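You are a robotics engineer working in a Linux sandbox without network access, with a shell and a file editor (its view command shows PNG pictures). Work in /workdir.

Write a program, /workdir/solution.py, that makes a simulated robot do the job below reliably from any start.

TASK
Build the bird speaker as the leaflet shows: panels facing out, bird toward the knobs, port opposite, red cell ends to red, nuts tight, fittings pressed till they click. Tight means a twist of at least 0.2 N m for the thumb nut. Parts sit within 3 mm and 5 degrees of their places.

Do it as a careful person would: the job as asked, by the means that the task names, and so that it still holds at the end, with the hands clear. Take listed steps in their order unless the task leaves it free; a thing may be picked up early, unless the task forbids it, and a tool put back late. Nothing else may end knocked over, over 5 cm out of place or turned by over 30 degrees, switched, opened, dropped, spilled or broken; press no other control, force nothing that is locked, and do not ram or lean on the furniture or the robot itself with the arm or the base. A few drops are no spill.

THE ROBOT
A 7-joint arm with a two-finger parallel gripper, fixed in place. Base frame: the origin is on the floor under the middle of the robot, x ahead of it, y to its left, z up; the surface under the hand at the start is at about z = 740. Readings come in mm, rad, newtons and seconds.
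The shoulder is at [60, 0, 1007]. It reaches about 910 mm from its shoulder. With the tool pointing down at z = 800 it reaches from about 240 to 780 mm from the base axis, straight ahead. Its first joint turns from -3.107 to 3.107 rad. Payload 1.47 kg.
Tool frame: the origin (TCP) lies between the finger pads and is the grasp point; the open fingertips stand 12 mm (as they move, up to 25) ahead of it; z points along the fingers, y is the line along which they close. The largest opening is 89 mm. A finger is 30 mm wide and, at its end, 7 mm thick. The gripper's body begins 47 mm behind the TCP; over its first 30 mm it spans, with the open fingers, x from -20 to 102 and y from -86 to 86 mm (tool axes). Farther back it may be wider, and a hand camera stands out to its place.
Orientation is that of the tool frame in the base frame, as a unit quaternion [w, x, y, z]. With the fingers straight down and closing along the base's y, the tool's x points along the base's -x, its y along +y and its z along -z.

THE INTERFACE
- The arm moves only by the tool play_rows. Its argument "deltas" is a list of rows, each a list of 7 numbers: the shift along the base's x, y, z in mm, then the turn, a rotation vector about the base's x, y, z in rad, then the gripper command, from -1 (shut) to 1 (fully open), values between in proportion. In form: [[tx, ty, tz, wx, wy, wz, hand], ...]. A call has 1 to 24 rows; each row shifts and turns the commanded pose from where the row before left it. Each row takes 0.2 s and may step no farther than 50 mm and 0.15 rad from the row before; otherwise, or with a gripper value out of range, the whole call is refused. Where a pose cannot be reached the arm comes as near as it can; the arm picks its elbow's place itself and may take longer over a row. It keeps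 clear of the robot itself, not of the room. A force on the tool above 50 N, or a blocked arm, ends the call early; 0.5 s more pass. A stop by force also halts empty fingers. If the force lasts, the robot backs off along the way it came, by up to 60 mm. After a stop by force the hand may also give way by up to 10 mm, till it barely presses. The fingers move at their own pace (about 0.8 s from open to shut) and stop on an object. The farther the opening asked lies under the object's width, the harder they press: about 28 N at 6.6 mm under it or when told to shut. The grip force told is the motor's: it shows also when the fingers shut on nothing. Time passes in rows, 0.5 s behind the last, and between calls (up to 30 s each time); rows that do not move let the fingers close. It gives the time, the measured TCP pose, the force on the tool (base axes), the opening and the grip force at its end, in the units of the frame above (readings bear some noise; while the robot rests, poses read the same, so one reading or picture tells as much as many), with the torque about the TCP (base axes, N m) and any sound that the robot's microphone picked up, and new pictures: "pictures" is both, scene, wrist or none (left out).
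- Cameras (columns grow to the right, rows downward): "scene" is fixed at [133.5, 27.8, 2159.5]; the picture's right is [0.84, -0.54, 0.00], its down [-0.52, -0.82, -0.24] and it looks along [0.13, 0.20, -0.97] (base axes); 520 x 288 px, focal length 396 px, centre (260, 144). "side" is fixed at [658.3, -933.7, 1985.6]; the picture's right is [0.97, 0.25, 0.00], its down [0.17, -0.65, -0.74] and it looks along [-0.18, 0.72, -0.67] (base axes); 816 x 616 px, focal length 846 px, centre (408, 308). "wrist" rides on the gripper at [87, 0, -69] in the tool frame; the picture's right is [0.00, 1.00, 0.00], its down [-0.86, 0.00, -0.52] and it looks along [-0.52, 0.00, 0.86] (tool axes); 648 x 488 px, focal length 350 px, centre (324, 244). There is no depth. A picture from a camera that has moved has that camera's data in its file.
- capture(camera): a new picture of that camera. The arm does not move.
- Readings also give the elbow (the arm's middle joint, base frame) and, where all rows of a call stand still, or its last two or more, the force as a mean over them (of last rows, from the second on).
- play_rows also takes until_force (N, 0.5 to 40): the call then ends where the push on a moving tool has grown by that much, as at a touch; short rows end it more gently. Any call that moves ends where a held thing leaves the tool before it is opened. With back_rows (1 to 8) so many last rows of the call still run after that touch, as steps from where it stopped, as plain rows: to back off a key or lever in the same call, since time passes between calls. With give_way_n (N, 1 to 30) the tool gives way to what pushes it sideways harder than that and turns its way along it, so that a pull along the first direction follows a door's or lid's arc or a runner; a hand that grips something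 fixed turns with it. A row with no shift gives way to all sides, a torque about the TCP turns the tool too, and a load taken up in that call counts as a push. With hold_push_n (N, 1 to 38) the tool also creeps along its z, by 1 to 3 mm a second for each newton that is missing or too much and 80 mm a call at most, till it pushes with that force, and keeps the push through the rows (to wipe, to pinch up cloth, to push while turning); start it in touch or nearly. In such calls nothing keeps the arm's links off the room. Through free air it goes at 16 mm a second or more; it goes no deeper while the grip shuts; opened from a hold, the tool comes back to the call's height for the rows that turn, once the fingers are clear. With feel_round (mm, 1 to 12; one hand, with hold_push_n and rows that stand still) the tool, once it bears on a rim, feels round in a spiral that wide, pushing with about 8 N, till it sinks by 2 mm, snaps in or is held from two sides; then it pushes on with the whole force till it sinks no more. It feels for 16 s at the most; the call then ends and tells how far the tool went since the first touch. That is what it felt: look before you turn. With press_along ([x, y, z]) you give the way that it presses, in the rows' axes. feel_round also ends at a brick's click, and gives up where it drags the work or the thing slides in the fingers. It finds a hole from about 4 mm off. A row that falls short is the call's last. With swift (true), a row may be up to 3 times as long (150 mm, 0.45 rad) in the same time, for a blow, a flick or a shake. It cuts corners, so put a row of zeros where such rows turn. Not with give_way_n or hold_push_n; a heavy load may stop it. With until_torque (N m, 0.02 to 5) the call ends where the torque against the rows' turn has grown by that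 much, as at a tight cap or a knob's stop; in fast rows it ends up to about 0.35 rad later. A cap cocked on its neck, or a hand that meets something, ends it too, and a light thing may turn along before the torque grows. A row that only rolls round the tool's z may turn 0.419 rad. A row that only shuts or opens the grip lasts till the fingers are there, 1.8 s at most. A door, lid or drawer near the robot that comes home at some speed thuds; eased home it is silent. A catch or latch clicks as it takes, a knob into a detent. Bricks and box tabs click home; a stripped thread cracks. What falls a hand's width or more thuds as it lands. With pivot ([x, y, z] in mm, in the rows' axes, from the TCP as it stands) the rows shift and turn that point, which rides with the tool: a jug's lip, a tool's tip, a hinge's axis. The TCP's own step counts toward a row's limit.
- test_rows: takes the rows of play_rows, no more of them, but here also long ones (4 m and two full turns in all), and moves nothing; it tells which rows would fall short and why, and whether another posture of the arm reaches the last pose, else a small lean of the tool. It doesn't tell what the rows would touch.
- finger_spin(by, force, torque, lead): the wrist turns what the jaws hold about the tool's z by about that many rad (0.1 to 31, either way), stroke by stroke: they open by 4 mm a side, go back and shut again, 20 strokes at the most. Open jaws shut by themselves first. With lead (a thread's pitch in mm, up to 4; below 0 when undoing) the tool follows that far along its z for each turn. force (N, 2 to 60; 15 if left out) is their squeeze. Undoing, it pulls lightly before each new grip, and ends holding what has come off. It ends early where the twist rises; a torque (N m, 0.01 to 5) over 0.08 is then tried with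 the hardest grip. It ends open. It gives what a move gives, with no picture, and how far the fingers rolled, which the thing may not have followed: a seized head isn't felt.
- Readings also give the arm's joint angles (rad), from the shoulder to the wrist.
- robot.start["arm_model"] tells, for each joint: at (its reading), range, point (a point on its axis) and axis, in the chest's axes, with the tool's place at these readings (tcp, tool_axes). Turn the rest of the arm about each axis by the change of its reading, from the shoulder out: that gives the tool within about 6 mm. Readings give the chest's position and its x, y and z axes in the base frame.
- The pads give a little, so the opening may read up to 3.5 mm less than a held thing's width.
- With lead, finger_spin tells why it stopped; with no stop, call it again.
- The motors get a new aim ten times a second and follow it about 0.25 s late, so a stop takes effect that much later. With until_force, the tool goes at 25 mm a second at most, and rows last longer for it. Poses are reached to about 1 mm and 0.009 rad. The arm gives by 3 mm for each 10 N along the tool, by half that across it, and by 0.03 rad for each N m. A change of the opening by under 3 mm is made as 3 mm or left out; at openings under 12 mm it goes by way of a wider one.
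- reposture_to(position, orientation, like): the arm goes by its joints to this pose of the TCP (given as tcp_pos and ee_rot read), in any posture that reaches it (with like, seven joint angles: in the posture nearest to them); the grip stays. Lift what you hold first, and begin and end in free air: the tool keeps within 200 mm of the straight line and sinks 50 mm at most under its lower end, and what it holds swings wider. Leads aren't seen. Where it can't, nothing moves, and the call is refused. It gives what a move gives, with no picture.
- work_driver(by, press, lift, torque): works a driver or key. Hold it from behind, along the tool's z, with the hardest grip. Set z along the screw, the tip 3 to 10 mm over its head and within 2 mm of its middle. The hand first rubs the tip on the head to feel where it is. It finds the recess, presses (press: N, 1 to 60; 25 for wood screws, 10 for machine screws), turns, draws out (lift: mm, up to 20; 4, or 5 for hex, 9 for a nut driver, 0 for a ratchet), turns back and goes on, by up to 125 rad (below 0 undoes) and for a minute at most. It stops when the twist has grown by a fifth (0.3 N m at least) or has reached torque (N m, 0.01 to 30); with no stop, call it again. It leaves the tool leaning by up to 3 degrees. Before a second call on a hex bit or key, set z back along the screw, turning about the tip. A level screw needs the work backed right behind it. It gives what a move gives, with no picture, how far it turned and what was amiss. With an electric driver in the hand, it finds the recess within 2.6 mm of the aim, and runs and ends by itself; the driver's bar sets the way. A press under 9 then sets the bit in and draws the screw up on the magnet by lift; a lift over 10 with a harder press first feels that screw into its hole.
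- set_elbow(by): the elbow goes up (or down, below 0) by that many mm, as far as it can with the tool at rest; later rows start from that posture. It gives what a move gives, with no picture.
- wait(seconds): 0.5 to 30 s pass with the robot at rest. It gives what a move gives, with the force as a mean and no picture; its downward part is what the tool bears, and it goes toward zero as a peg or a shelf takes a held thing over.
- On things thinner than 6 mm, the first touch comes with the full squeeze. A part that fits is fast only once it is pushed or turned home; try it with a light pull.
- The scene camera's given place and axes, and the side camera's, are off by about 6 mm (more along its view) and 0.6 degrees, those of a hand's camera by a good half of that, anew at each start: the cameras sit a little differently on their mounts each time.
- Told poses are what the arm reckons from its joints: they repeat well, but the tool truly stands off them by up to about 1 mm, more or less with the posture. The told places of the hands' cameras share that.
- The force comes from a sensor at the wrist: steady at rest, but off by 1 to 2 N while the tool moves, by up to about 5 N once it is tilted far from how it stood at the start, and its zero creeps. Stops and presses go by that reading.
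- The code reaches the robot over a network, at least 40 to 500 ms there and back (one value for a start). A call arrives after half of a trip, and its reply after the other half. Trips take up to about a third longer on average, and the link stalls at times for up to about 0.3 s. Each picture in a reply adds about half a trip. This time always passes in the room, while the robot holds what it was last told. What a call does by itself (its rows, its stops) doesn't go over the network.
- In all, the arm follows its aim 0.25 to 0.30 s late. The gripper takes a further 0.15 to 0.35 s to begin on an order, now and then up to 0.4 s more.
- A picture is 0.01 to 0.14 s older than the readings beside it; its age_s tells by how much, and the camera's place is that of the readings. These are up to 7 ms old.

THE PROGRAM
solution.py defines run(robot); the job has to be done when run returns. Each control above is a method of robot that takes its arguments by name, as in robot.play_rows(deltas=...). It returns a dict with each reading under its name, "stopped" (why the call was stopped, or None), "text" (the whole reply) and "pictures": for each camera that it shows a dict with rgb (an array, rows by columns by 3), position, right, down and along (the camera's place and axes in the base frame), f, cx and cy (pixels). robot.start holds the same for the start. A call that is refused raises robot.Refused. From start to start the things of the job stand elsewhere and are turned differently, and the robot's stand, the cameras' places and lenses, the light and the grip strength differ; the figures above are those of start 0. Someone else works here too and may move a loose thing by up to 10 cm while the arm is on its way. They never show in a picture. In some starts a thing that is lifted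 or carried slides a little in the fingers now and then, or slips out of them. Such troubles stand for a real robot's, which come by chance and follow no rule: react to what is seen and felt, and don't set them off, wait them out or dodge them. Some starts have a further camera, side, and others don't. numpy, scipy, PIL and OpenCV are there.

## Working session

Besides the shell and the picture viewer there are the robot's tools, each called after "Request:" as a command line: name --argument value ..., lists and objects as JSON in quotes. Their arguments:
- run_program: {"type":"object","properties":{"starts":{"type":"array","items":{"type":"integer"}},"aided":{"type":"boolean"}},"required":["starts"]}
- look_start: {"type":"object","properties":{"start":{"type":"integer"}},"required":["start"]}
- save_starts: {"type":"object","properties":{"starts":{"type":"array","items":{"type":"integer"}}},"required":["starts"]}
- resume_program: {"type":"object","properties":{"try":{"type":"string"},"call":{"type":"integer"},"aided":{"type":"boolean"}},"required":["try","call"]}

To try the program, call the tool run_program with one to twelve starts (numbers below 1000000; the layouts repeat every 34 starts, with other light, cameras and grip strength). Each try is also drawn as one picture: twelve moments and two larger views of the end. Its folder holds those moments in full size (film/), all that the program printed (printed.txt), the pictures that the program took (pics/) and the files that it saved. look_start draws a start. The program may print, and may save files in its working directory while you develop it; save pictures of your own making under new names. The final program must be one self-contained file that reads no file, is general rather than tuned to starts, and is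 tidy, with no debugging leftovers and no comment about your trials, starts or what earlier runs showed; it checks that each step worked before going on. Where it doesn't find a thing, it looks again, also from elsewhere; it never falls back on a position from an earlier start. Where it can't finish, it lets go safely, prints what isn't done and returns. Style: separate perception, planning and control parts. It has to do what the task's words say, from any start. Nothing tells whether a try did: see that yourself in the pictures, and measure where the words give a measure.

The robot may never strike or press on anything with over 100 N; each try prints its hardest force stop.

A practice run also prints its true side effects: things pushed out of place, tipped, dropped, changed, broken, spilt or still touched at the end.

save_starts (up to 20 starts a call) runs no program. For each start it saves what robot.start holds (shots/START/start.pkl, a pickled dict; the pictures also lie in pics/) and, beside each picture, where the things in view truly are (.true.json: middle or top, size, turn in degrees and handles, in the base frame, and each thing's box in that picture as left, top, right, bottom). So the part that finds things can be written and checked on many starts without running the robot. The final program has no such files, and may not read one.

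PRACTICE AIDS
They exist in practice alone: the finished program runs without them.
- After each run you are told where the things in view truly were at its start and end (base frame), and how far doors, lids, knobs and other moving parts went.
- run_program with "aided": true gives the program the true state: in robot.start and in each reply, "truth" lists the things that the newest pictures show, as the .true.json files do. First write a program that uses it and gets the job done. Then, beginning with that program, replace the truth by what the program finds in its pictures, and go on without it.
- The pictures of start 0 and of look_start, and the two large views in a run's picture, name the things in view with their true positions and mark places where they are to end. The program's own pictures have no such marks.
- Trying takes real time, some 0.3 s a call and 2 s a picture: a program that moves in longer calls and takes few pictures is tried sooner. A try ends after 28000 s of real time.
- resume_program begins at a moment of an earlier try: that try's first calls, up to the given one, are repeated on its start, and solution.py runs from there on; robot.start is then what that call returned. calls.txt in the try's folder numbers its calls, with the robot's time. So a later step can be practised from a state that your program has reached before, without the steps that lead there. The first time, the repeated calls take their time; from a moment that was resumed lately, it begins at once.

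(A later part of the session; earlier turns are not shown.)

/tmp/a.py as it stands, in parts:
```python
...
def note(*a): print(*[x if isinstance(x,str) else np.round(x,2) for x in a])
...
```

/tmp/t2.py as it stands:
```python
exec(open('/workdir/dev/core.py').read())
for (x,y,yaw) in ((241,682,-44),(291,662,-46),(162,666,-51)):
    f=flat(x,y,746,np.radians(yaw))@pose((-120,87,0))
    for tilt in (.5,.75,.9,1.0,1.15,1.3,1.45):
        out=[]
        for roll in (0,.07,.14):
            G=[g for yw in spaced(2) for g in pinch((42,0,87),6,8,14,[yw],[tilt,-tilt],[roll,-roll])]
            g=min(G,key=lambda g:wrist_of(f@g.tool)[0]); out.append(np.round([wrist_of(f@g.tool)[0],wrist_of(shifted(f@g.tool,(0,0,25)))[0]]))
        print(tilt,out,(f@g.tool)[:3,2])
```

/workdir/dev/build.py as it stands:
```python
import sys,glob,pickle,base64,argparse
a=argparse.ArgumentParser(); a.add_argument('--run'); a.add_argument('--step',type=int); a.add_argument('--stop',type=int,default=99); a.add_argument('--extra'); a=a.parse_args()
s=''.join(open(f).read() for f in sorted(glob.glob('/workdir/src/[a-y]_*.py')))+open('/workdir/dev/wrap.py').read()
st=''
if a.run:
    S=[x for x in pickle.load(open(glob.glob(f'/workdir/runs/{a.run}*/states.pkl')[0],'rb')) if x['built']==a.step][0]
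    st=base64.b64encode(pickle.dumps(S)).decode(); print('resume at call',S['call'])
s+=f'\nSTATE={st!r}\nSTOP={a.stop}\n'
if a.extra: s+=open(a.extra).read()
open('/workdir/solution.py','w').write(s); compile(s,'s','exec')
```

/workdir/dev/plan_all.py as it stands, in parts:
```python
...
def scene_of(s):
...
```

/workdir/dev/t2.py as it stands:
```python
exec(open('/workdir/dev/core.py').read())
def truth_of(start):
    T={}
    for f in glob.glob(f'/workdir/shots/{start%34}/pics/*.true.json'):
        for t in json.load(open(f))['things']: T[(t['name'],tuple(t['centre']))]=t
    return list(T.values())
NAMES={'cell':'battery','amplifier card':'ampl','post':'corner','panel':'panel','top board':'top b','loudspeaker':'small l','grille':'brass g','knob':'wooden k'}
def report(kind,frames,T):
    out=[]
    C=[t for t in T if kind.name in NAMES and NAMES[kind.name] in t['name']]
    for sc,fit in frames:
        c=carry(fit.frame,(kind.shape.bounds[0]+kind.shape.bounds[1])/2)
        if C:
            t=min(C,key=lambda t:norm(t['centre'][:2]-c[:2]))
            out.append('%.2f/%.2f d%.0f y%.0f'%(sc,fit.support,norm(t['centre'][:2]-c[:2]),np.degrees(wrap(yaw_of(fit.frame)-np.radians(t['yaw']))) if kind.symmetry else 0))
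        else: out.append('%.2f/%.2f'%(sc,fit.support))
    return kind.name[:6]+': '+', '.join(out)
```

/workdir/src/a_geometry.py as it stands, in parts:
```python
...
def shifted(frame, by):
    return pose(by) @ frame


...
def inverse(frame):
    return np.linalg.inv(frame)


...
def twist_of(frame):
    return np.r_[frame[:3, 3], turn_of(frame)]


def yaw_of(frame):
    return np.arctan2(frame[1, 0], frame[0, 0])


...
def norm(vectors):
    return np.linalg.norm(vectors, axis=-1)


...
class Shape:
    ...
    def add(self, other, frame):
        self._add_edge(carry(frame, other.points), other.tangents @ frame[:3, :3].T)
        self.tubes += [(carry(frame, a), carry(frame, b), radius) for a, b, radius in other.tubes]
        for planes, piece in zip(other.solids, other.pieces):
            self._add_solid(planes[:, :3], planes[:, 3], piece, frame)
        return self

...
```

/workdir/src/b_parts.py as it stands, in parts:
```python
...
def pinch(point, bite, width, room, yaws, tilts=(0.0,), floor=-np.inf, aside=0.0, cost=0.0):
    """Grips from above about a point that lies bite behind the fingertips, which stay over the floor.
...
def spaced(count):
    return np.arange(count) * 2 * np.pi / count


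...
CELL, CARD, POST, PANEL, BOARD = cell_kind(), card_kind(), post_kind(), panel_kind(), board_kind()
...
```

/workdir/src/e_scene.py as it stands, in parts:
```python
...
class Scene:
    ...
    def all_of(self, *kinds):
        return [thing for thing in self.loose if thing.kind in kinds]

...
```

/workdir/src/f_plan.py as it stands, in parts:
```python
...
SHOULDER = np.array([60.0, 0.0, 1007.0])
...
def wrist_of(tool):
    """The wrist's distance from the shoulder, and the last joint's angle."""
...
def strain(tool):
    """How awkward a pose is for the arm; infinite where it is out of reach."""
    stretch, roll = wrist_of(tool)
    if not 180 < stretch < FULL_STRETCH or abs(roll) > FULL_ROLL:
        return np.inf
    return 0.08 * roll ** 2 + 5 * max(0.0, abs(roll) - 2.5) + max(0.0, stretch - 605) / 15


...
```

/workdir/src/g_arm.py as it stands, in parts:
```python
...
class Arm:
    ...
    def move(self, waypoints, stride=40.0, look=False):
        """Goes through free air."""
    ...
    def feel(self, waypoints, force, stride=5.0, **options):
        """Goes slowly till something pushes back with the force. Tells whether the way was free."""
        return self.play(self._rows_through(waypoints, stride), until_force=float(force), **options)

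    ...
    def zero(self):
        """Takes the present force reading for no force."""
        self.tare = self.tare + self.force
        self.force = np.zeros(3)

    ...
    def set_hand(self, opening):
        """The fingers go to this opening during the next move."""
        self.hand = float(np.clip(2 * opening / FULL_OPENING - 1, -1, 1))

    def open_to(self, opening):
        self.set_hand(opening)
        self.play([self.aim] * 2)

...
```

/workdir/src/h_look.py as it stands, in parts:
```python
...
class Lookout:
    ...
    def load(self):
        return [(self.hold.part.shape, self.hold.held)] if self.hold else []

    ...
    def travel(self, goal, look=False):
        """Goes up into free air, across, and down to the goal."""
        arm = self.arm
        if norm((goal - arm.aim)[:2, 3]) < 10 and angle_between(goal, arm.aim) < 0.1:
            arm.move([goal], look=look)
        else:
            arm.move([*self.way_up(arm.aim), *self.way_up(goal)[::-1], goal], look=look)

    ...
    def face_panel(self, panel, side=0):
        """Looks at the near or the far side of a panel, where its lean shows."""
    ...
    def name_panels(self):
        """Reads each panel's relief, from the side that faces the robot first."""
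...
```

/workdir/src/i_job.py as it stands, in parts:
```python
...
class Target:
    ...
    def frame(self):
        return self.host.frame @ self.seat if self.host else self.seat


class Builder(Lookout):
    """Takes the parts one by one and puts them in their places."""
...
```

```bash
cd /workdir && ls runs | tail -30; cat dev/lg.sh dev/rp.sh dev/ed.py dev/core.py dev/pv.py dev/tt.py; grep -n "SETBACK" runs/021_start5/log.txt | head -20
```

```text
014_start0
015_start0
016_start0
017_start0
018_start1
018_start2
018_start3
018_start4
018_start6
018_start7
019_start1
019_start2
019_start3
019_start4
019_start6
019_start7
020_start4
020_start7
021_start0
021_start10
021_start11
021_start12
021_start13
021_start14
021_start15
021_start16
021_start17
021_start5
021_start8
021_start9
#!/bin/bash
# lg.sh RUN FROM TO : compact log
awk -v a=${2:-0} -v b=${3:-99999} '$1>=a && $1<=b' /workdir/runs/$1*/log.txt | grep -v "^[0-9]* found" | sed -e "s/stopped in row [0-9]*: the force on the tool changed by as much as was asked.*/TOUCH/; s/ None \[\]//; s/'mean force: [^']*',* *//; s/  */ /g; s/clicks /c/; s/, / /g" | cut -c1-${W:-210}
#!/bin/bash
# rp.sh RUN FROM TO : compact replies
awk -v a=$2 -v b=$3 '$1>=a && $1<=b' /workdir/runs/$1*/replies.txt | sed -e "s/ | joint angles.*chest axes: \[\[[^]]*\], \[[^]]*\], \[[^]]*\]\]//; s/ \[('.*//; s/play_rows //; s/ | ee_rot: [^|]*|/ |/; s/ | moment: [^|]*|/ |/; s/  */ /g; s/tcp_pos: //; s/grip_force/gf/; s/the force on the tool changed by as much as was asked/TOUCH/; s/{'pictures': 'wrist'}/P/; s/until_force/uf/" | cut -c1-${W:-260}
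def sub(f,a,b,c=1):
    f='/workdir/src/'+[x for x in __import__('os').listdir('/workdir/src') if x.startswith(f+'_')][0]
    s=open(f).read(); assert a in s,(f,a); assert c==0 or s.count(a)==1,(f,s.count(a),a); open(f,'w').write(s.replace(a,b))
def cut(f,a,b,new):
    f='/workdir/src/'+[x for x in __import__('os').listdir('/workdir/src') if x.startswith(f+'_')][0]
    s=open(f).read(); i=s.index(a); j=s.index(b,i+1) if b else len(s); open(f,'w').write(s[:i]+new+s[j:])
import sys,pickle,glob,time
for f in sorted(glob.glob('/workdir/src/[a-y]_*.py')): exec(compile(open(f).read(),f,'exec'))
def note(*a): print(*a) if VERBOSE else None
def show(*a): pass
trace=show; VERBOSE=False
import os; os.system('rm -f /workdir/v/m.png')
np.set_printoptions(suppress=True,linewidth=200,precision=3)
def load(run): return pickle.load(open(f'/workdir/runs/{run}/log.pkl','rb'))
def truth(L):
    T={}
    for e in L:
        for t in e['truth'] or []: T[(t['name'],tuple(t['centre']))]=t
    return list(T.values())
def mkview(pic,w,mount):
    v=View(pic,w,mount); v.rgb=pic['rgb']; return v
def views(L,name,mount): return [mkview(e['pic'],e['w'],mount) for e in L if e['name']==name]
def overlay(view,items,s=3,others=(),crop=True,pad=25):
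    im=cv2.resize(view.rgb,None,fx=s,fy=s,interpolation=cv2.INTER_CUBIC); A=[]
    for shape,frame in items:
        P,T=visible_edges(view,shape,frame,[o for o in list(items)+list(others) if o[1] is not frame])
        if not len(P): continue
        uv=(view.project(carry(frame,P))+.5)*s-.5; A.append(uv); k=2 if s>1.4 else 1
        for u,v in uv: im[int(round(v)):int(round(v))+k,int(round(u)):int(round(u))+k]=(0,255,0)
    if crop and A:
        A=np.vstack(A); lo=np.maximum(A.min(0)-pad,0).astype(int); hi=(A.max(0)+pad).astype(int); im=im[lo[1]:hi[1],lo[0]:hi[0]]
    return im
def save(ims,fn='/workdir/v/m.png',W=1950):
    x=y=h=0; pos=[]
    for i in ims:
        if x+i.shape[1]>W and x: x=0;y+=h;h=0
        pos.append((x,y)); x+=i.shape[1]+2; h=max(h,i.shape[0]+2)
    C=np.zeros((y+h,max(p[0]+i.shape[1] for p,i in zip(pos,ims)),3),np.uint8)
    for (x,y),i in zip(pos,ims): C[y:y+i.shape[0],x:x+i.shape[1]]=i
    cv2.imwrite(fn,C[...,::-1])
import json
class Run:
    def __init__(s,name):
        s.d=sorted(glob.glob(f'/workdir/runs/{name}*'))[0]; s.w=pickle.load(open(s.d+'/widths.pkl','rb'))
        fs=sorted(glob.glob(s.d+'/pics/*_wrist.png'),key=lambda f:int(f.split('/')[-1].split('_')[0]))
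        s.f=dict(zip(s.w,fs[len(fs)-len(s.w):]))
        try: s.states=pickle.load(open(s.d+'/states.pkl','rb')); s.mount=s.states[0]['mount'].copy()
        except Exception: s.states=[]; s.mount=np.eye(4)
        s.truth=[]
        for l in open(s.d+'/replies.txt'):
            if "[('" in l: s.truth.append((int(l.split()[0]),eval(l[l.index("[('"):])))
    def view(s,n):
        p=json.load(open(s.f[n][:-3]+'json')); p['rgb']=cv2.imread(s.f[n])[...,::-1].copy(); v=mkview(p,s.w[n],s.mount); v.call=n; return v
def gam(im,g=.6): return (255*(im/255.)**g).astype(np.uint8)
def zoom(im,s): return cv2.resize(im,None,fx=s,fy=s,interpolation=cv2.INTER_CUBIC)
K={k.name:k for k in (*PARTS,TRAY,SLOT,PLINTH,LEAFLET)}
def scene_at(R,built):
    st=[s for s in R.states if s['built']==built][0]; S=Scene(); th=lambda d: d and Thing(**dict(d,kind=K[d['kind']]))
    S.bench=st['bench']; S.plinth=th(st['plinth']); S.leaflet=th(st['leaflet'])
    for k in ('loose','trays','slots'): setattr(S,k,[th(d) for d in st[k]])
    for s in S.to_do[:built]: S.build(s)
    return S
# pv.py RUN scale n n n : raw wrist pictures
exec(open('/workdir/dev/core.py').read())
R=Run(sys.argv[1]); s=float(sys.argv[2]); ims=[]
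for a in sys.argv[3:]:
    n=int(a.split(':')[0]); n=min(k for k in R.f if k>=n); im=R.view(n).rgb
    if ':' in a: x0,y0,x1,y1=eval(a.split(':')[1]); im=im[y0:y1,x0:x1]
    im=zoom(im,s).copy(); cv2.putText(im,str(n),(3,14),0,.5,(255,255,0)); ims.append(im)
save(ims,W=1400)
# tt.py RUN name from to: truth series, printing changes
exec(open('/workdir/dev/core.py').read())
import re
R=Run(sys.argv[1]); last=None; tool={}
for l in open(R.d+'/replies.txt'):
    m=re.search(r'tcp_pos: (\[[^\]]*\]) \| ee_rot: (\[[^\]]*\])',l)
    if m: tool[int(l.split()[0])]=pose(eval(m[1]),Rotation.from_quat(np.roll(eval(m[2]),-1)).as_rotvec())
for n,T in R.truth:
    if int(sys.argv[3])<=n<=int(sys.argv[4]):
        P=[(t[0][:4],*map(int,t[1:])) for t in T if re.search(sys.argv[2],t[0])]
        if P!=last: print(n,str(P).replace("'",'').replace(',',''),'roll %.1f'%np.degrees(np.arcsin(tool[n][2,1])))
        last=P
87:78 SETBACK the cell does not go in None
211:343 SETBACK the arm was stopped: stopped in row 11: the arm was blocked (arm near the robot's body); the commanded pose is now the measured one None
343:602 SETBACK the arm does not get to its place None
347:608 SETBACK the thumb nut lies oddly in the hand None
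350:614 SETBACK the thumb nut lies oddly in the hand None
354:619 SETBACK the thumb nut lies oddly in the hand None
358:626 SETBACK the thumb nut lies oddly in the hand None
```

```bash
cd /workdir && W=170 dev/lg.sh 021_start5 325 365; awk '$1>=338 && $1<=350' runs/021_start5/replies.txt | sed -e "s/ \[('.*//; s/| chest position.*//" | cut -c1-520
```

```text
327 held 0.80 [0.3 -0.3 0.5 | -2 -3 -0]
327 plinth 0.73 [-0.3 -0.4 -0.4 | 0 0 3]
328 held 0.80 [0.4 -0.3 0.2 | -4 -4 -1]
328 plinth 0.74 [0.1 0.1 -0.4 | 0 0 -0]
330 aimed [-0.1 -0.3 96.7 | 1 1 6] [ 0.1 0. -0.3] c3 w8.1
332 down [0.0 -0.4 -0.5 | -0 -2 4] [ 0. -0.9 3.2] c3 w8.1
335 press [0.1 -0.8 -0.6 | -4 -4 4] [ 0.7 -1.1 6.9] c3 w8.1
341 plinth 0.71 [0.2 -0.3 -0.5 | 0 0 0]
341 seated 0.90 0.73 [0.0 -0.1 0.3 | 7 -0 2]
341 ===== 8 bird panel t 659.90
343 SETBACK the arm was stopped: stopped in row 11: the arm was blocked (arm near the robot's body); the commanded pose is now the measured one None
347 plinth 0.70 [-0.5 0.6 -0.1 | -0 0 -3]
349 spot 0.79 0.91 [0.1 0.1 -0.0 | 1 0 -0]
349 plan 1.65 0.75 0.00 0.25
350 spot 0.80 0.90 [-0.1 1.0 -0.1 | 11 -0 0]
355 grip 8.10 27.90 [0.1 0.4 1. ] [0.9 0.3 -0.5 | 1 -5 1]
357 held 0.82 [-1.1 -0.1 0.5 | 0 10 -1]
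357 plinth 0.77 [-0.3 0.1 -0.1 | 0 -0 2]
358 held 0.80 [-1.2 -0.1 0.6 | 0 9 -2]
358 plinth 0.76 [-0.2 -0.5 -0.1 | 0 0 1]
361 aimed [-0.0 -0.2 96.6 | 5 -5 5] [-0.3 0.3 -0.5] c3 w8.1 stops so far: 1
363 down [0.5 0.7 -0.1 | 4 -0 4] [-0.2 0.1 0.2] c3 w8.1 stops so far: 1 row 7: the force on the tool changed by as much a
338 play_rows {} 2 rows [ 0.1   0.08  0.67  0.    0.   -0.  ] hand -1.00 -> t: 655.8 | tcp_pos: [403.8, 545.2, 872.9] | ee_rot: [-0.002, 0.875, -0.485, 0.002] | force: [0.0, -0.7, 3.7] | moment: [0.01, 0.16, -0.04] | width: 8.1 | grip_force: 27.6 | joint angles: [-1.471, -1.03, 1.997, 1.285, 0.918, 1.372, 1.585] | elbow: [81.8, 266.1, 1140.1] | joints allow a turn about the tool's z of: [1.571, -5.061] 
339 play_rows {} 2 rows [ 0.11  0.08  0.67  0.    0.   -0.  ] hand -1.00 -> t: 656.9 | tcp_pos: [403.9, 545.2, 872.9] | ee_rot: [-0.001, 0.875, -0.485, 0.002] | force: [-0.2, -0.8, 2.4] | moment: [0.01, 0.16, -0.05] | width: 8.1 | grip_force: 28.2 | joint angles: [-1.473, -1.03, 1.997, 1.283, 0.918, 1.374, 1.585] | elbow: [81.9, 265.9, 1139.1] | joints allow a turn about the tool's z of: [1.571, -5.061] 
340 play_rows {} 2 rows [ 0.  0.  0.  0.  0. -0.] hand -0.61 -> t: 658.4 | tcp_pos: [403.4, 545.4, 871.2] | ee_rot: [-0.001, 0.875, -0.485, 0.002] | force: [0.2, 0.2, -0.8] | mean force: [0.08, -0.05, 0.1] | moment: [-0.01, 0.03, -0.01] | width: 16.6 | grip_force: 0.1 | joint angles: [-1.471, -1.03, 1.997, 1.286, 0.92, 1.368, 1.583] | elbow: [80.9, 265.8, 1139.0] | joints allow a turn about the tool's z of: [1.571, -5.061] 
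341 play_rows {'pictures': 'wrist'} 4 rows [ 0.  0. 45. -0.  0.  0.] hand -0.61 -> t: 659.9 | tcp_pos: [403.8, 544.8, 916.2] | ee_rot: [-0.001, 0.874, -0.486, 0.002] | force: [0.6, 0.4, -1.0] | moment: [-0.05, 0.09, -0.01] | width: 16.6 | grip_force: 0.1 | joint angles: [-1.487, -0.988, 1.963, 1.22, 0.885, 1.457, 1.607] | elbow: [86.9, 259.0, 1152.0] | joints allow a turn about the tool's z of: [1.396, -5.061] 
342 play_rows {} 24 rows [-206.51   91.16   32.28   -0.12   -0.26    2.68] hand -0.61 -> t: 665.8 | tcp_pos: [197.1, 637.5, 948.8] | ee_rot: [0.027, 0.667, 0.74, 0.086] | force: [0.1, 0.3, -1.0] | moment: [-0.03, -0.01, -0.02] | width: 16.6 | grip_force: 0.0 | joint angles: [-1.171, -0.714, 2.3, 1.353, 0.421, 1.157, -0.522] | elbow: [10.9, 216.0, 1205.9] | joints allow a turn about the tool's z of: [0.0, -2.793] 
343 play_rows {'pictures': 'wrist'} 18 rows [-152.63   67.38   16.81   -0.34   -0.34    1.93] hand -0.61 -> t: 668.7 | tcp_pos: [109.9, 675.6, 958.1] | ee_rot: [0.091, 0.177, 0.977, 0.078] | force: [0.2, 0.5, -0.8] | moment: [-0.03, 0.03, 0.0] | width: 16.6 | grip_force: 0.0 | joint angles: [-1.183, -0.738, 2.498, 1.192, 0.239, 1.182, -1.375] | elbow: [3.1, 223.1, 1195.1] | joints allow a turn about the tool's z of: [0.0, -1.745] 
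344 play_rows {} 1 rows [ 0.  0.  0.  0. -0. -0.] hand -0.61 -> t: 669.7 | tcp_pos: [111.2, 675.4, 958.2] | ee_rot: [0.092, 0.178, 0.977, 0.078] | force: [0.5, 0.1, -0.7] | mean force: [0.53, 0.11, -0.78] | moment: [0.02, 0.05, 0.01] | width: 16.6 | grip_force: 0.0 | joint angles: [-1.183, -0.738, 2.498, 1.192, 0.237, 1.182, -1.374] | elbow: [3.1, 223.1, 1195.1] | joints allow a turn about the tool's z of: [0.0, -1.745] 
345 play_rows {'pictures': 'wrist'} 8 rows [ 202.26 -136.07   72.62   -0.08    0.23   -0.42] hand 1.00 -> t: 672.0 | tcp_pos: [313.6, 539.3, 1030.8] | ee_rot: [0.0, 0.384, 0.923, -0.001] | force: [0.2, 0.3, -0.8] | moment: [-0.03, 0.03, 0.01] | width: 88.8 | grip_force: 0.1 | joint angles: [-1.475, -0.541, 2.356, 1.272, 0.374, 1.477, -1.433] | elbow: [79.1, 185.1, 1239.0] | joints allow a turn about the tool's z of: [4.712, -1.745] 
346 play_rows {'pictures': 'wrist'} 14 rows [ -45.42 -162.36  -40.5     0.88    0.03   -1.19] hand 1.00 -> t: 675.6 | tcp_pos: [268.1, 377.0, 990.8] | ee_rot: [-0.183, 0.806, 0.467, 0.315] | force: [0.5, 0.5, -1.0] | moment: [0.04, -0.01, 0.04] | width: 88.8 | grip_force: 0.0 | joint angles: [-1.716, 0.555, 2.665, 2.752, -0.85, 0.204, 0.648] | elbow: [67.0, -116.9, 1281.1] | joints allow a turn about the tool's z of: [2.793, -4.014] 
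347 play_rows {'pictures': 'wrist'} 14 rows [114.96 126.82  40.19  -0.42   0.78  -1.19] hand 1.00 -> t: 679.2 | tcp_pos: [382.8, 504.6, 1030.6] | ee_rot: [0.001, 0.992, -0.129, -0.001] | force: [0.4, 0.4, -0.9] | moment: [-0.05, 0.07, 0.0] | width: 88.8 | grip_force: 0.1 | joint angles: [-1.637, -0.545, 2.396, 1.251, 0.361, 1.48, 1.059] | elbow: [108.1, 182.1, 1238.0] | joints allow a turn about the tool's z of: [2.094, -4.189] 
348 play_rows {} 24 rows [-246.06  144.64  -47.39   -0.16   -0.34    2.83] hand 1.00 -> t: 685.5 | tcp_pos: [134.8, 648.1, 982.8] | ee_rot: [0.078, 0.268, 0.957, 0.079] | force: [0.3, 0.2, -0.9] | moment: [0.0, 0.03, 0.01] | width: 88.8 | grip_force: 0.0 | joint angles: [-1.244, -0.599, 2.588, 1.3, 0.134, 1.182, -1.192] | elbow: [21.0, 199.9, 1224.1] | joints allow a turn about the tool's z of: [0.873, -1.92] 
349 play_rows {'pictures': 'wrist'} 10 rows [-92.27  54.24 -17.77  -0.2   -0.21   1.03] hand 1.00 -> t: 688.2 | tcp_pos: [42.1, 702.0, 965.2] | ee_rot: [0.144, -0.258, 0.955, 0.039] | force: [0.3, 0.3, -0.8] | moment: [0.0, 0.0, 0.0] | width: 88.8 | grip_force: 0.0 | joint angles: [-1.229, -0.822, 2.695, 0.967, 0.059, 1.264, -2.061] | elbow: [-1.0, 240.0, 1172.2] | joints allow a turn about the tool's z of: [0.0, -1.047] 
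350 play_rows {'pictures': 'wrist'} 15 rows [ 35.42  45.17 -69.82   0.25   0.61  -1.31] hand -0.50 -> t: 692.3 | tcp_pos: [78.5, 747.6, 895.7] | ee_rot: [-0.087, 0.415, 0.9, 0.108] | force: [0.2, -0.2, -0.9] | moment: [0.07, 0.02, 0.0] | width: 22.6 | grip_force: 0.1 | joint angles: [-1.339, -0.955, 2.601, 0.991, 0.597, 1.056, -0.995] | elbow: [26.1, 264.0, 1140.1] | joints allow a turn about the tool's z of: [4.189, -2.094] 
```

```bash
cd /workdir && python3 - <<'E'
import pickle,glob
f=sorted(glob.glob('shots/*/start.pkl'))
print(len(f))
s=pickle.load(open(f[0],'rb'))
print(s.keys()); 
import pprint; pprint.pprint(s['arm_model'],width=200)
E
grep -l "arm was blocked\|near the robot" runs/*/replies.txt; grep -c "" runs/021_start*/replies.txt
```

```text
20
dict_keys(['stopped', 'text', 't', 'tcp_pos', 'ee_rot', 'force', 'moment', 'width', 'grip_force', 'joint angles', 'elbow', 'chest position', 'chest axes', 'pictures', 'arm_model'])
{'at': [0.77493, -0.5147, 0.01658, 2.39564, 0.011, 1.25489, -2.35724],
 'axis': [[0.0, 0.0, 1.0], [-0.6997, 0.7145, 0.0], [-0.3517, -0.3445, 0.8704], [-0.7099, 0.7043, -0.0082], [0.6725, 0.6743, -0.3052], [-0.7076, 0.7067, 0.0023], [0.0024, 0.0057, -1.0]],
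 'point': [[60.0, 0.0, 0.0], [60.0, 0.0, 0.0], [-43.1, -100.9, 255.0], [-11.0, -68.3, 280.9], [235.5, 179.8, 250.2], [235.5, 179.8, 250.2], [289.5, 234.2, 153.6]],
 'range': [[-3.05433, 3.05433], [-2.02458, 2.05949], [-3.05433, 3.05433], [-0.05236, 3.15905], [-3.05433, 3.05433], [-1.65806, 3.10669], [-3.05433, 3.05433]],
 'slides': [False, False, False, False, False, False, False],
 'tcp': [289.8, 235.0, 3.8],
 'tool_axes': [[-1.0, -0.0016, -0.0024], [-0.0016, 1.0, 0.0057], [0.0024, 0.0057, -1.0]]}
runs/021_start5/replies.txt
runs/021_start0/replies.txt:625
runs/021_start10/replies.txt:436
runs/021_start11/replies.txt:625
runs/021_start12/replies.txt:655
runs/021_start13/replies.txt:626
runs/021_start14/replies.txt:471
runs/021_start15/replies.txt:626
runs/021_start16/replies.txt:371
runs/021_start17/replies.txt:574
runs/021_start5/replies.txt:627
runs/021_start8/replies.txt:767
runs/021_start9/replies.txt:664
```

```bash
cd /workdir && python3 - <<'E'
import re,glob
import numpy as np
for d in sorted(glob.glob('runs/02[01]_start*'))+sorted(glob.glob('runs/019_start*')):
    J=[];N=[]
    for l in open(d+'/replies.txt'):
        m=re.search(r'joint angles: (\[[^\]]*\])',l)
        if m: J.append(eval(m[1])); N.append(int(l.split()[0]))
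    J=np.array(J)
    print(d,'j3 range',J[:,2].min(),J[:,2].max(),'j5',J[:,4].min(),J[:,4].max(),'j2',J[:,1].min(),J[:,1].max(), 'first>1:',[n for n,j in zip(N,J) if abs(j[2])>1][:1])
E
awk '$1<=6' runs/021_start5/replies.txt | sed -e "s/ \[('.*//; s/| chest position.*//" | cut -c1-420
```

```text
runs/020_start4 j3 range -1.232 2.752 j5 -1.37 1.257 j2 -1.286 1.141 first>1: [11]
runs/020_start7 j3 range -0.232 1.77 j5 -1.377 0.724 j2 -0.466 1.494 first>1: [133]
runs/021_start0 j3 range -1.911 0.904 j5 -0.742 0.597 j2 -1.37 0.857 first>1: [11]
runs/021_start10 j3 range -2.276 2.382 j5 -1.342 1.356 j2 -1.079 1.037 first>1: [12]
runs/021_start11 j3 range -1.103 0.96 j5 -0.796 0.405 j2 -1.058 0.967 first>1: [1]
runs/021_start12 j3 range -1.515 0.958 j5 -0.651 0.703 j2 -1.239 0.845 first>1: [11]
runs/021_start13 j3 range -1.339 0.679 j5 -0.726 0.408 j2 -1.159 0.974 first>1: [11]
runs/021_start14 j3 range -1.272 3.002 j5 -1.131 1.248 j2 -1.131 1.063 first>1: [1]
runs/021_start15 j3 range -1.089 2.852 j5 -1.403 1.145 j2 -0.99 1.374 first>1: [11]
runs/021_start16 j3 range -0.937 2.988 j5 -1.517 1.333 j2 -1.065 1.126 first>1: [155]
runs/021_start17 j3 range -1.974 2.201 j5 -1.031 1.121 j2 -1.23 1.347 first>1: [12]
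runs/021_start5 j3 range -0.36 3.056 j5 -0.85 1.393 j2 -1.239 0.986 first>1: [84]
runs/021_start8 j3 range -2.035 2.749 j5 -1.246 1.152 j2 -1.225 1.185 first>1: [11]
runs/021_start9 j3 range -1.381 0.764 j5 -0.752 0.44 j2 -0.941 0.922 first>1: [11]
runs/019_start1 j3 range -1.175 2.065 j5 -0.897 0.895 j2 -1.333 1.087 first>1: [11]
runs/019_start2 j3 range -0.756 0.969 j5 -0.827 0.81 j2 -0.827 1.131 first>1: []
runs/019_start3 j3 range -1.23 0.965 j5 -0.738 0.871 j2 -0.885 0.981 first>1: [11]
runs/019_start4 j3 range -1.314 0.789 j5 -0.82 0.621 j2 -1.285 1.021 first>1: [11]
runs/019_start6 j3 range -2.25 3.061 j5 -1.332 1.412 j2 -1.318 0.976 first>1: [1]
runs/019_start7 j3 range -0.67 2.142 j5 -1.223 1.173 j2 -1.04 1.232 first>1: [393]
1 play_rows {} 2 rows [ 0.    0.    8.79  0.   -0.   -0.  ] hand 1.00 -> t: 1.1 | tcp_pos: [107.8, 450.1, 1090.2] | ee_rot: [0.0, 0.0, 1.0, 0.0] | force: [0.0, 0.1, -0.1] | moment: [-0.02, 0.0, 0.01] | width: 88.8 | grip_force: 0.0 | joint angles: [1.457, -0.087, 0.007, 1.785, 0.002, 1.443, -1.679] | elbow: [63.1, 27.0, 1303.0] | joints allow a turn about the tool's z of: [4.712, -1.396] 
2 play_rows {} 21 rows [ 231.12 -160.35    9.84   -0.      0.     -2.34] hand 1.00 -> t: 6.0 | tcp_pos: [340.4, 289.8, 1100.4] | ee_rot: [-0.002, 0.921, 0.389, -0.001] | force: [0.3, -0.2, 0.0] | moment: [0.03, 0.05, 0.0] | width: 88.8 | grip_force: 0.2 | joint angles: [0.984, -0.253, -0.157, 1.92, -0.033, 1.471, 0.037] | elbow: [54.1, -24.0, 1303.9] | joints allow a turn about the tool's z of: [3.142, -3.142] 
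3 reposture_to {'position': [340.4, 289.8, 1100.4], 'orientation': [-0.0020004331406674953, 0.9211994612773876, 0.38908424585983037, -0.0010002165703337544], 'like': [0.8004889449522932, -0.3, 0, 2.1, 0, 1.35, -0.003077123298292683]}  -> t: 7.3 | tcp_pos: [340.8, 289.5, 1100.3] | ee_rot: [-0.002, 0.921, 0.389, -0.001] | force: [0.1, 0.1, 0.0] | moment: [-0.01, 0.01, 0.0] | width: 88.8 | grip_force: 0.1 | joint angles
4 play_rows {'pictures': 'wrist'} 7 rows [44.32 45.57 52.97  0.43 -0.42 -0.  ] hand 1.00 -> t: 9.4 | tcp_pos: [384.9, 335.2, 1153.3] | ee_rot: [-0.113, 0.88, 0.373, 0.272] | force: [0.1, 0.1, 0.2] | moment: [-0.02, 0.01, 0.0] | width: 88.8 | grip_force: 0.0 | joint angles: [0.773, -0.468, 0.023, 2.197, 0.014, 0.817, -0.012] | elbow: [-2.0, -59.1, 1291.9] | joints allow a turn about the tool's z of: [3.491, -3.84] 
5 play_rows {'pictures': 'wrist'} 22 rows [ -11.68  203.04 -213.47   -0.92   -0.09    2.3 ] hand 1.00 -> t: 15.2 | tcp_pos: [372.7, 539.0, 938.4] | ee_rot: [0.0, -0.051, 0.999, -0.001] | force: [0.4, 0.2, -0.2] | moment: [-0.03, 0.06, 0.0] | width: 88.8 | grip_force: 0.1 | joint angles: [0.946, 0.559, 0.14, 1.36, -0.079, 1.23, -2.154] | elbow: [170.9, 165.9, 1227.9] | joints allow a turn about the tool's z of: [5.585
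6 play_rows {'pictures': 'wrist'} 14 rows [ 21.37 -76.42  56.72   0.27   0.33  -1.37] hand 1.00 -> t: 18.8 | tcp_pos: [393.3, 462.6, 996.2] | ee_rot: [-0.14, 0.595, 0.784, 0.105] | force: [0.1, -0.3, -0.2] | moment: [0.06, 0.03, 0.01] | width: 88.8 | grip_force: 0.1 | joint angles: [0.819, 0.176, 0.03, 1.813, 0.349, 0.986, -1.166] | elbow: [128.9, 75.9, 1286.0] | joints allow a turn about the tool's z of: [4.189, -1.
```

```bash
cd /workdir && cat dev/pa.py; grep -c "slot 0" runs/02*/log.txt runs/019*/log.txt; grep -h "plan" runs/021_start10/log.txt | head -20; python3 - <<'E'
import json
t=json.load(open('/workdir/shots/10/pics/000_scene.true.json'))
for x in (t if isinstance(t,list) else t['things']): print({k:v for k,v in x.items() if k!='box'})
E
```

```text
exec(open('/workdir/dev/plan_all.py').read().split("if __name__")[0])
def desc(p): 
    g=p.grip; t=np.arccos(-g.tool[2,2])
    return '%.0f'%p.cost+('t%.1f'%t if t>.01 else '')+('r%.2f'%g.tip if g.tip else '')+('*' if g.cost>3*t+12*abs(g.tip)+.01 else '')
LEAN=float(os.environ.get('LEAN',0))
for s in range(20)[int(sys.argv[1])::2]:
    S=scene_of(s); L=[]; t0=time.time()
    for p in S.all_of(PANEL):
        sg=np.sign(p.frame[:2,1]@(p.frame[:2,3]-SHOULDER[:2])); p.frame=p.frame@pose(turn=-sg*LEAN*X)
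    g=plan_plinth_place(S); mv=''
    if g is not None: mv='mv%.0f,%.2f'%(distance(g,S.plinth.frame),angle_between(g,S.plinth.frame)); S.plinth.frame=g
    for step in list(S.to_do):
        goals=twins(step.kind,S.plinth.frame@step.seat); best=None
        for part in [t for t in S.all_of(step.kind) if t.face==step.face]:
            p=plan_transfer(part.kind,part.frame,goals,S.obstacles(without=part),740,straight(part.kind.grips) if part.kind is PANEL else part.kind.grips)
            if p and (best is None or p.cost<best[0].cost): best=(p,part)
        tag=''
        if step.kind is PANEL and (best is None or best[0].cost>8):
            if best: tag='('+desc(best[0])+')'
            part=min([t for t in S.all_of(step.kind) if t.face==step.face],key=lambda t:norm(t.frame[:2,3]-SHOULDER[:2]))
            slots=[f@flat(0,0,0,y) for f in S.slots for y in spaced(2) if plan_transfer(PANEL,f@flat(0,0,0,y),goals,S.obstacles(without=part),740,straight(PANEL.grips))]
            p=plan_transfer(PANEL,part.frame,slots,S.obstacles(without=part),740,PANEL.grips)
            if p: best=(p,part); tag+='P'
            else:
                p=plan_transfer(PANEL,part.frame,goals,S.obstacles(without=part),740,PANEL.grips)
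                if p: best=(p,part); tag+='D'
        if best is None: L.append(step.name[:3]+'!!!'); part=[t for t in S.all_of(step.kind) if t.face==step.face][0]
        else:
            p,part=best; L.append(tag+desc(p))
        if step.kind is PANEL: S.slots.append(upright(part.frame))
        S.loose.remove(part); S.build(step)
    print(s,mv,'c',*L[:2],'k',L[2],'P',*L[3:7],'pan',*L[7:11],'b',L[11],'n',*L[12:16],'s',L[16],'g',L[17],'kn',*L[18:],'%.0fs'%(time.time()-t0),flush=True)
runs/020_start4/log.txt:1
runs/020_start7/log.txt:2
runs/021_start0/log.txt:0
runs/021_start10/log.txt:3
runs/021_start11/log.txt:0
runs/021_start12/log.txt:0
runs/021_start13/log.txt:0
runs/021_start14/log.txt:1
runs/021_start15/log.txt:1
runs/021_start16/log.txt:0
runs/021_start17/log.txt:0
runs/021_start5/log.txt:1
runs/021_start8/log.txt:0
runs/021_start9/log.txt:0
runs/019_start1/log.txt:1
runs/019_start2/log.txt:4
runs/019_start3/log.txt:1
runs/019_start4/log.txt:1
runs/019_start6/log.txt:1
runs/019_start7/log.txt:2
16 plan 3.69 0.00 0.00 0.00
47 plan 7.03 1.25 0.00 0.00
69 plan 0.45 0.00 0.00 0.00
112 plan 0.06 0.00 0.00 0.00
138 plan 0.03 0.00 0.00 0.00
167 plan 0.36 0.00 0.00 0.00
198 plan 0.48 0.00 0.00 0.00
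231 plan 0.55 0.00 0.00 0.00
261 plan 0.84 0.75 0.00 0.25
288 plan 3.14 2.19 -0.12 0.25
314 plan 5.02 4.49 0.12 0.75
376 plan 1.97 1.47 0.06 0.25
{'name': 'speaker plinth', 'centre': [415.0, 443.0, 809.0], 'size': [154.0, 201.0, 139.0], 'yaw': -116.0, 'tilt': 0, 'foot_top_z': [740.0, 879.0]}
{'name': 'corner post', 'centre': [84.0, 676.0, 796.0], 'size': [26.0, 26.0, 100.0], 'yaw': -48.0, 'tilt': 0, 'foot_top_z': [746.0, 846.0]}
{'name': 'corner post', 'centre': [124.0, 631.0, 796.0], 'size': [26.0, 26.0, 100.0], 'yaw': 42.0, 'tilt': 0, 'foot_top_z': [746.0, 846.0]}
{'name': 'corner post', 'centre': [210.0, 616.0, 796.0], 'size': [26.0, 26.0, 100.0], 'yaw': -151.0, 'tilt': 0, 'foot_top_z': [746.0, 846.0]}
{'name': 'corner post', 'centre': [205.0, 542.0, 796.0], 'size': [26.0, 26.0, 100.0], 'yaw': -48.0, 'tilt': 0, 'foot_top_z': [746.0, 846.0]}
{'name': 'bird panel', 'centre': [178.0, 720.0, 793.0], 'size': [97.0, 14.0, 94.0], 'yaw': -48.0, 'tilt': 6, 'foot_top_z': [745.0, 841.0]}
{'name': 'port panel', 'centre': [262.0, 635.0, 793.0], 'size': [97.0, 12.0, 94.0], 'yaw': -48.0, 'tilt': 0, 'foot_top_z': [746.0, 840.0]}
{'name': 'rosette panel', 'centre': [244.0, 781.0, 793.0], 'size': [97.0, 13.0, 94.0], 'yaw': -48.0, 'tilt': 0, 'foot_top_z': [746.0, 840.0]}
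{'name': 'rosette panel', 'centre': [325.0, 692.0, 793.0], 'size': [97.0, 13.0, 94.0], 'yaw': -48.0, 'tilt': 0, 'foot_top_z': [746.0, 840.0]}
{'name': 'top board', 'centre': [660.0, 296.0, 761.0], 'size': [138.0, 138.0, 10.0], 'yaw': -48.0, 'tilt': 0, 'foot_top_z': [756.0, 766.0]}
{'name': 'small loudspeaker', 'centre': [764.0, 236.0, 764.0], 'size': [53.0, 53.0, 36.0], 'yaw': -48.0, 'tilt': 0, 'foot_top_z': [746.0, 782.0]}
{'name': 'brass grille', 'centre': [711.0, 184.0, 752.0], 'size': [60.0, 60.0, 13.0], 'yaw': -48.0, 'tilt': 0, 'foot_top_z': [746.0, 759.0]}
{'name': 'amplifier card', 'centre': [547.0, 252.0, 771.0], 'size': [60.0, 12.0, 51.0], 'yaw': -48.0, 'tilt': 2, 'foot_top_z': [746.0, 797.0]}
{'name': 'battery cell', 'centre': [614.0, 201.0, 755.0], 'size': [65.0, 18.0, 18.0], 'yaw': -48.0, 'tilt': 3, 'foot_top_z': [745.0, 765.0]}
{'name': 'wooden knob', 'centre': [664.0, 134.0, 754.0], 'size': [24.0, 24.0, 17.0], 'yaw': -48.0, 'tilt': 0, 'foot_top_z': [746.0, 763.0]}
{'name': 'battery cell', 'centre': [589.0, 178.0, 755.0], 'size': [65.0, 18.0, 18.0], 'yaw': -48.0, 'tilt': 3, 'foot_top_z': [745.0, 765.0]}
```

```bash
cd /workdir && cat dev/plan_all.py; cat > /tmp/q1.py <<'E'
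exec(open('/workdir/dev/plan_all.py').read().split("if __name__")[0])
for s in range(20):
    S=scene_of(s); P=S.all_of(PANEL)
    out=[]
    for p in P:
        out.append(wrist_of(p.frame@PANEL.grips[0].tool)[0])
    c=np.mean([p.frame[:2,3] for p in P],0)
    print(s,np.sort(out).round(),'centre',c.round(),'r',norm(c-SHOULDER[:2]).round(),'plinth',S.plinth.frame[:2,3].round(),round(np.degrees(yaw_of(S.plinth.frame))), 'panel yaw',round(np.degrees(yaw_of(P[0].frame))))
E
python3 /tmp/q1.py
```

```text
exec(open('/workdir/dev/t2.py').read())
LEAF={19:(547,454,-49),2:(539,631,-41),3:(368,575,-43),0:(443,562,-40),5:(416,657,-44),12:(474,480,-44),7:(645,594,-45),9:(438,512,-37)}
def scene_of(s):
    T=truth_of(s); S=Scene(); g=lambda n:[t for t in T if n in t['name']]
    P=g('plinth')[0]; S.plinth=Thing(PLINTH,flat(*P['centre'][:2],740,np.radians(P['yaw']))@flat(0,23.5,0))
    B=g('top b')[0]; B=flat(*B['centre'][:2],740,np.radians(B['yaw']))
    for k,xy in ((BOARD,[(0,0)]),(CELL,[(40,-98),(40,-132)]),(SPEAKER,[(115,37)]),(GRILLE,[(117,-37)]),(NUT,[(73,-167),(28,-167),(-17,-167),(-62,-167)]),(KNOB,[(124,-157),(124,-105)]),(CARD,[(-43,-107)])):
        S.loose+=[Thing(k,B@flat(*p,k.stands)) for p in xy]
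    for t in g('corner'): S.loose.append(Thing(POST,flat(*t['centre'][:2],746,np.radians(t['yaw']))))
    for t in g('panel'): S.loose.append(Thing(PANEL,flat(*t['centre'][:2],746,np.radians(t['yaw']))@flat(0,2,0),t['name'].split()[0]))
    if s in LEAF: S.leaflet=Thing(LEAFLET,flat(*LEAF[s][:2],740,np.radians(LEAF[s][2])))
    else: S.leaflet=Thing(LEAFLET,flat(*S.plinth.frame[:2,3],740,-np.pi/4)@flat(0,150,0))
    return S
if __name__=='__main__':
  for s in range(20)[int(sys.argv[1])::2]:
    S=scene_of(s); L=[]; t0=time.time()
    for step in leaflet_steps():
        goals=twins(step.kind,S.plinth.frame@step.seat); best=None
        for part in [t for t in S.all_of(step.kind) if t.face==step.face]:
            p=plan_transfer(part.kind,part.frame,goals,S.obstacles(without=part),740,straight(part.kind.grips) if part.kind is PANEL else part.kind.grips)
            if p and (best is None or p.cost<best[0].cost): best=(p,part)
        tag=''
        if best is None and step.kind is PANEL:
            part=min([t for t in S.all_of(step.kind) if t.face==step.face],key=lambda t:norm(t.frame[:2,3]-SHOULDER[:2]))
            slots=[f@flat(0,0,0,y) for f in S.slots for y in spaced(2) if plan_transfer(PANEL,f@flat(0,0,0,y),goals,S.obstacles(without=part),740,straight(PANEL.grips))]
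            p=plan_transfer(PANEL,part.frame,slots,S.obstacles(without=part),740,PANEL.grips)
            if p: best=(p,part); tag='R'
        if best is None: L.append(step.name[:3]+'!!!'); part=[t for t in S.all_of(step.kind) if t.face==step.face][0]
        else:
            p,part=best; L.append(tag+'%.0f'%p.cost+('t%.1f'%(p.grip.cost/3) if p.grip.cost else ''))
        if step.kind is PANEL: S.slots.append(part.frame)
        S.loose.remove(part); S.build(step)
    print(s,'c',*L[:2],'k',L[2],'P',*L[3:7],'pan',*L[7:11],'b',L[11],'n',*L[12:16],'s',L[16],'g',L[17],'kn',*L[18:],'%.0fs'%(time.time()-t0),flush=True)
0 [501. 566. 573. 636.] centre [180. 623.] r 634.0 plinth [344. 365.] 163 panel yaw -45
1 [526. 590. 606. 667.] centre [ 70. 663.] r 664.0 plinth [256. 423.] -53 panel yaw -43
2 [638. 700. 712. 772.] centre [228. 754.] r 773.0 plinth [467. 512.] -57 panel yaw -44
3 [528. 595. 605. 668.] centre [ 78. 665.] r 665.0 plinth [223. 405.] 95 panel yaw -42
4 [598. 663. 678. 740.] centre [ 93. 736.] r 737.0 plinth [275. 474.] -100 panel yaw -45
5 [607. 671. 688. 750.] centre [157. 740.] r 746.0 plinth [369. 538.] -59 panel yaw -51
6 [585. 650. 658. 720.] centre [255. 694.] r 720.0 plinth [444. 422.] 155 panel yaw -49
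7 [634. 690. 710. 765.] centre [280. 735.] r 767.0 plinth [437. 501.] 60 panel yaw -46
8 [553. 608. 628. 683.] centre [230. 663.] r 684.0 plinth [404. 399.] -158 panel yaw -43
9 [529. 593. 608. 669.] centre [ 93. 665.] r 666.0 plinth [308. 418.] -144 panel yaw -45
10 [600. 662. 673. 734.] centre [254. 708.] r 734.0 plinth [436. 433.] -116 panel yaw -48
11 [544. 612. 616. 680.] centre [155. 673.] r 679.0 plinth [352. 486.] -37 panel yaw -43
12 [490. 553. 564. 624.] centre [174. 612.] r 623.0 plinth [308. 321.] 134 panel yaw -43
13 [543. 609. 620. 683.] centre [149. 674.] r 680.0 plinth [319. 447.] 132 panel yaw -48
14 [593. 663. 664. 731.] centre [141. 725.] r 730.0 plinth [280. 472.] 116 panel yaw -44
15 [606. 676. 678. 745.] centre [163. 736.] r 743.0 plinth [323. 482.] -61 panel yaw -45
16 [551. 616. 624. 687.] centre [222. 666.] r 686.0 plinth [440. 448.] -148 panel yaw -48
17 [569. 640. 640. 707.] centre [127. 702.] r 705.0 plinth [271. 464.] -62 panel yaw -42
18 [606. 676. 678. 745.] centre [163. 736.] r 743.0 plinth [331. 510.] 128 panel yaw -45
19 [466. 522. 542. 596.] centre [214. 576.] r 596.0 plinth [406. 347.] 152 panel yaw -44
```

View /workdir/start0/pics/000_side.png

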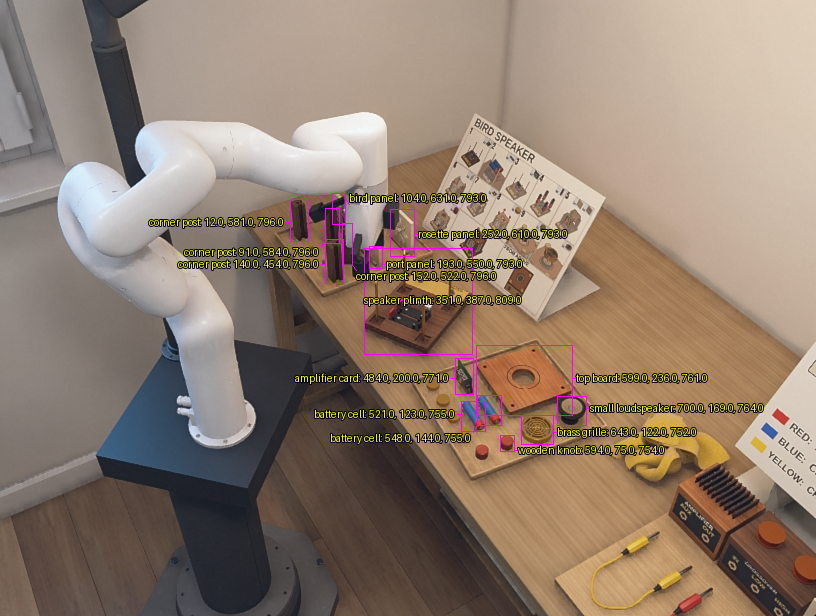

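```bash
cd /workdir && cat > dev/x1.py <<'E'

def _exp(self):
    arm, scene = self.arm, self.scene
    self.name_panels()
    done=set()
    for p in sorted(scene.all_of(PANEL), key=lambda p: norm(p.frame[:2,3]-SHOULDER[:2])):
        if p.face in done: continue
        done.add(p.face)
        self.face_panel(p)
        for depth, x in ((12,0),(24,0),(36,0),(50,0),(62,0),(50,28),(50,-28)):
            g = min(pinch((x,0,94.2-depth+3),3,8,26,spaced(2)), key=lambda g: strain(p.frame@g.tool))
            tool = p.frame@g.tool
            arm.set_hand(36)
            self.travel(shifted(tool,(depth+10)*Z))
            arm.zero()
            ok=arm.feel([tool],6,stride=4)
            arm.open_to(0)
            note("EXP",p.face,depth,x,ok,arm.opening,arm.force,twist_of(inverse(tool)@arm.tool))
            arm.open_to(36)
            arm.move([shifted(tool,(depth+10)*Z)],stride=15)
Builder.run=_exp
E
python3 dev/build.py --run 021_start0 --step 7 --extra dev/x1.py
```

```text
resume at call 221
```

Request:
resume_program --try "021_start0" --call 221 --aided true

```text
start 0: the program ran to its end; ended at 652 s after 113 calls; force stops 0; side effects: none; picture: runs/022_start0/film.png
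truly, at the start (base frame, mm): speaker plinth middle [351.0, 387.0, 809.0], turned 163.0 degrees; corner post middle [12.0, 581.0, 796.0], turned -45.0 degrees; corner post middle [91.0, 584.0, 796.0], turned -154.0 degrees; corner post middle [152.0, 522.0, 796.0], turned 104.0 degrees; corner post middle [140.0, 454.0, 796.0], turned -45.0 degrees; bird panel middle [104.0, 631.0, 793.0], turned -45.0 degrees; port panel middle [193.0, 550.0, 793.0], turned -45.0 degrees; rosette panel middle [167.0, 695.0, 793.0], turned -45.0 degrees; rosette panel middle [252.0, 610.0, 793.0], turned -45.0 degrees; top board middle [599.0, 236.0, 761.0], turned -52.0 degrees; small loudspeaker middle [700.0, 169.0, 764.0], turned -52.0 degrees; brass grille middle [643.0, 122.0, 752.0], turned -52.0 degrees; amplifier card middle [484.0, 200.0, 771.0], turned -52.0 degrees; battery cell middle [548.0, 144.0, 755.0], turned -52.0 degrees; wooden knob middle [594.0, 75.0, 754.0], turned -52.0 degrees; battery cell middle [521.0, 123.0, 755.0], turned -52.0 degrees
truly, at the end (base frame, mm): speaker plinth middle [351.0, 387.0, 809.0], turned 163.0 degrees; corner post middle [414.0, 402.0, 809.0], turned 164.0 degrees; corner post middle [382.0, 295.0, 809.0], turned 73.0 degrees; corner post middle [274.0, 327.0, 809.0], turned -17.0 degrees; corner post middle [306.0, 434.0, 809.0], turned -107.0 degrees; bird panel middle [104.0, 630.0, 793.0], turned -45.0 degrees; port panel middle [192.0, 550.0, 793.0], turned -45.0 degrees; rosette panel middle [168.0, 695.0, 793.0], turned -45.0 degrees; rosette panel middle [249.0, 606.0, 793.0], turned -45.0 degrees; top board middle [599.0, 236.0, 761.0], turned -52.0 degrees; small loudspeaker middle [700.0, 169.0, 764.0],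 turned -52.0 degrees; brass grille middle [643.0, 122.0, 752.0], turned -52.0 degrees; amplifier card middle [354.0, 400.0, 791.0], turned 164.0 degrees; battery cell middle [336.0, 335.0, 776.0], turned 164.0 degrees; wooden knob middle [593.0, 75.0, 754.0], turned -52.0 degrees; battery cell middle [344.0, 365.0, 777.0], turned 163.0 degrees
built 7
```

```bash
cd /workdir && grep "EXP\|Trace\|Error" runs/022_start0/log.txt; grep " spot" runs/022_start0/log.txt | head; python3 dev/pv.py 022_start0 1.6 222:200,60,450,300 224:200,60,450,300 226:200,60,450,300
```

```text
230 EXP port 12 0 True 7.90 [-0.1 -0.5  0. ] [0.2 0.3 -0.5 | -2 -4 -0]
235 EXP port 24 0 True 7.90 [ 0.9  0.8 -0.1] [0.5 0.7 -0.2 | -3 5 -0]
240 EXP port 36 0 True 12.10 [0. 0. 0.] [0.5 0.2 0.0 | 1 -1 -0]
245 EXP port 50 0 True 12.10 [-0.3  0.2  0.2] [0.2 -0.2 0.3 | 1 -1 -0]
250 EXP port 62 0 True 12.10 [-0.3  0.4  0. ] [-0.0 0.3 0.3 | -1 0 -0]
255 EXP port 50 28 True 12.10 [ 0.3 -0.1  0.3] [-0.3 -0.2 -0.1 | -1 0 -3]
260 EXP port 50 -28 True 12.10 [-0.3 -0.2  0.1] [-0.0 -0.3 0.8 | 1 -1 -0]
266 EXP bird 12 0 True 7.90 [0.  0.4 0.1] [-0.2 0.0 0.4 | 1 -0 0]
271 EXP bird 24 0 True 14.00 [-0.4 -0.9  0.3] [0.2 -0.6 0.2 | 3 -1 -3]
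276 EXP bird 36 0 True 14.00 [-0.6 -0.4  0.2] [0.2 -0.3 -1.0 | 1 0 -3]
281 EXP bird 50 0 True 14.00 [-0.2 -0.5 -0.1] [0.4 -0.3 1.1 | 2 -3 -3]
286 EXP bird 62 0 True 14.00 [ 0.1  0.1 -0.1] [0.5 0.4 0.8 | 2 -3 6]
291 EXP bird 50 28 True 11.50 [0.6 0.7 0.4] [0.0 0.3 0.1 | -4 -0 0]
296 EXP bird 50 -28 True 14.00 [-0.7 -0.1  0. ] [0.4 -0.3 0.0 | -2 -1 4]
302 EXP rosette 12 0 True 7.90 [-0.3 -0.2  0.4] [-0.0 -0.3 -0.1 | -3 1 2]
307 EXP rosette 24 0 True 11.20 [ 0.1 -0.1  0.1] [0.1 -0.2 -0.3 | 1 -0 -2]
312 EXP rosette 36 0 True 12.40 [-0.3 -0.2  0.1] [-0.7 -0.2 -0.3 | 1 -0 -2]
317 EXP rosette 50 0 True 13.10 [-0.8 -1.1  0.4] [0.1 -0.1 0.4 | 3 -1 -3]
322 EXP rosette 62 0 True 12.80 [-0.1 -0.3 -0.2] [0.1 -0.4 0.1 | 5 -2 4]
327 EXP rosette 50 28 True 12.40 [-0.8 -1.3  0.3] [0.2 -0.0 0.9 | 3 -1 -2]
332 EXP rosette 50 -28 True 12.10 [-0.7 -0.3  0.2] [-0.2 -0.0 0.2 | 2 2 2]
223 spot 0.76 0.91 [0.7 -1.5 0.1 | -12 -0 -5]
224 spot 0.76 0.91 [0.2 -2.2 -0.0 | 22 0 -2]
225 spot 0.73 0.91 [0.4 -1.8 0.1 | -14 -0 -5]
226 spot 0.76 0.90 [0.6 -0.7 0.0 | -3 -0 -4]
227 spot 0.78 0.91 [-0.1 -0.2 0.0 | 2 0 2]
263 spot 0.70 0.91 [0.1 -1.2 0.0 | -5 0 -2]
299 spot 0.78 0.83 [0.0 0.1 0.0 | 2 0 -2]
```

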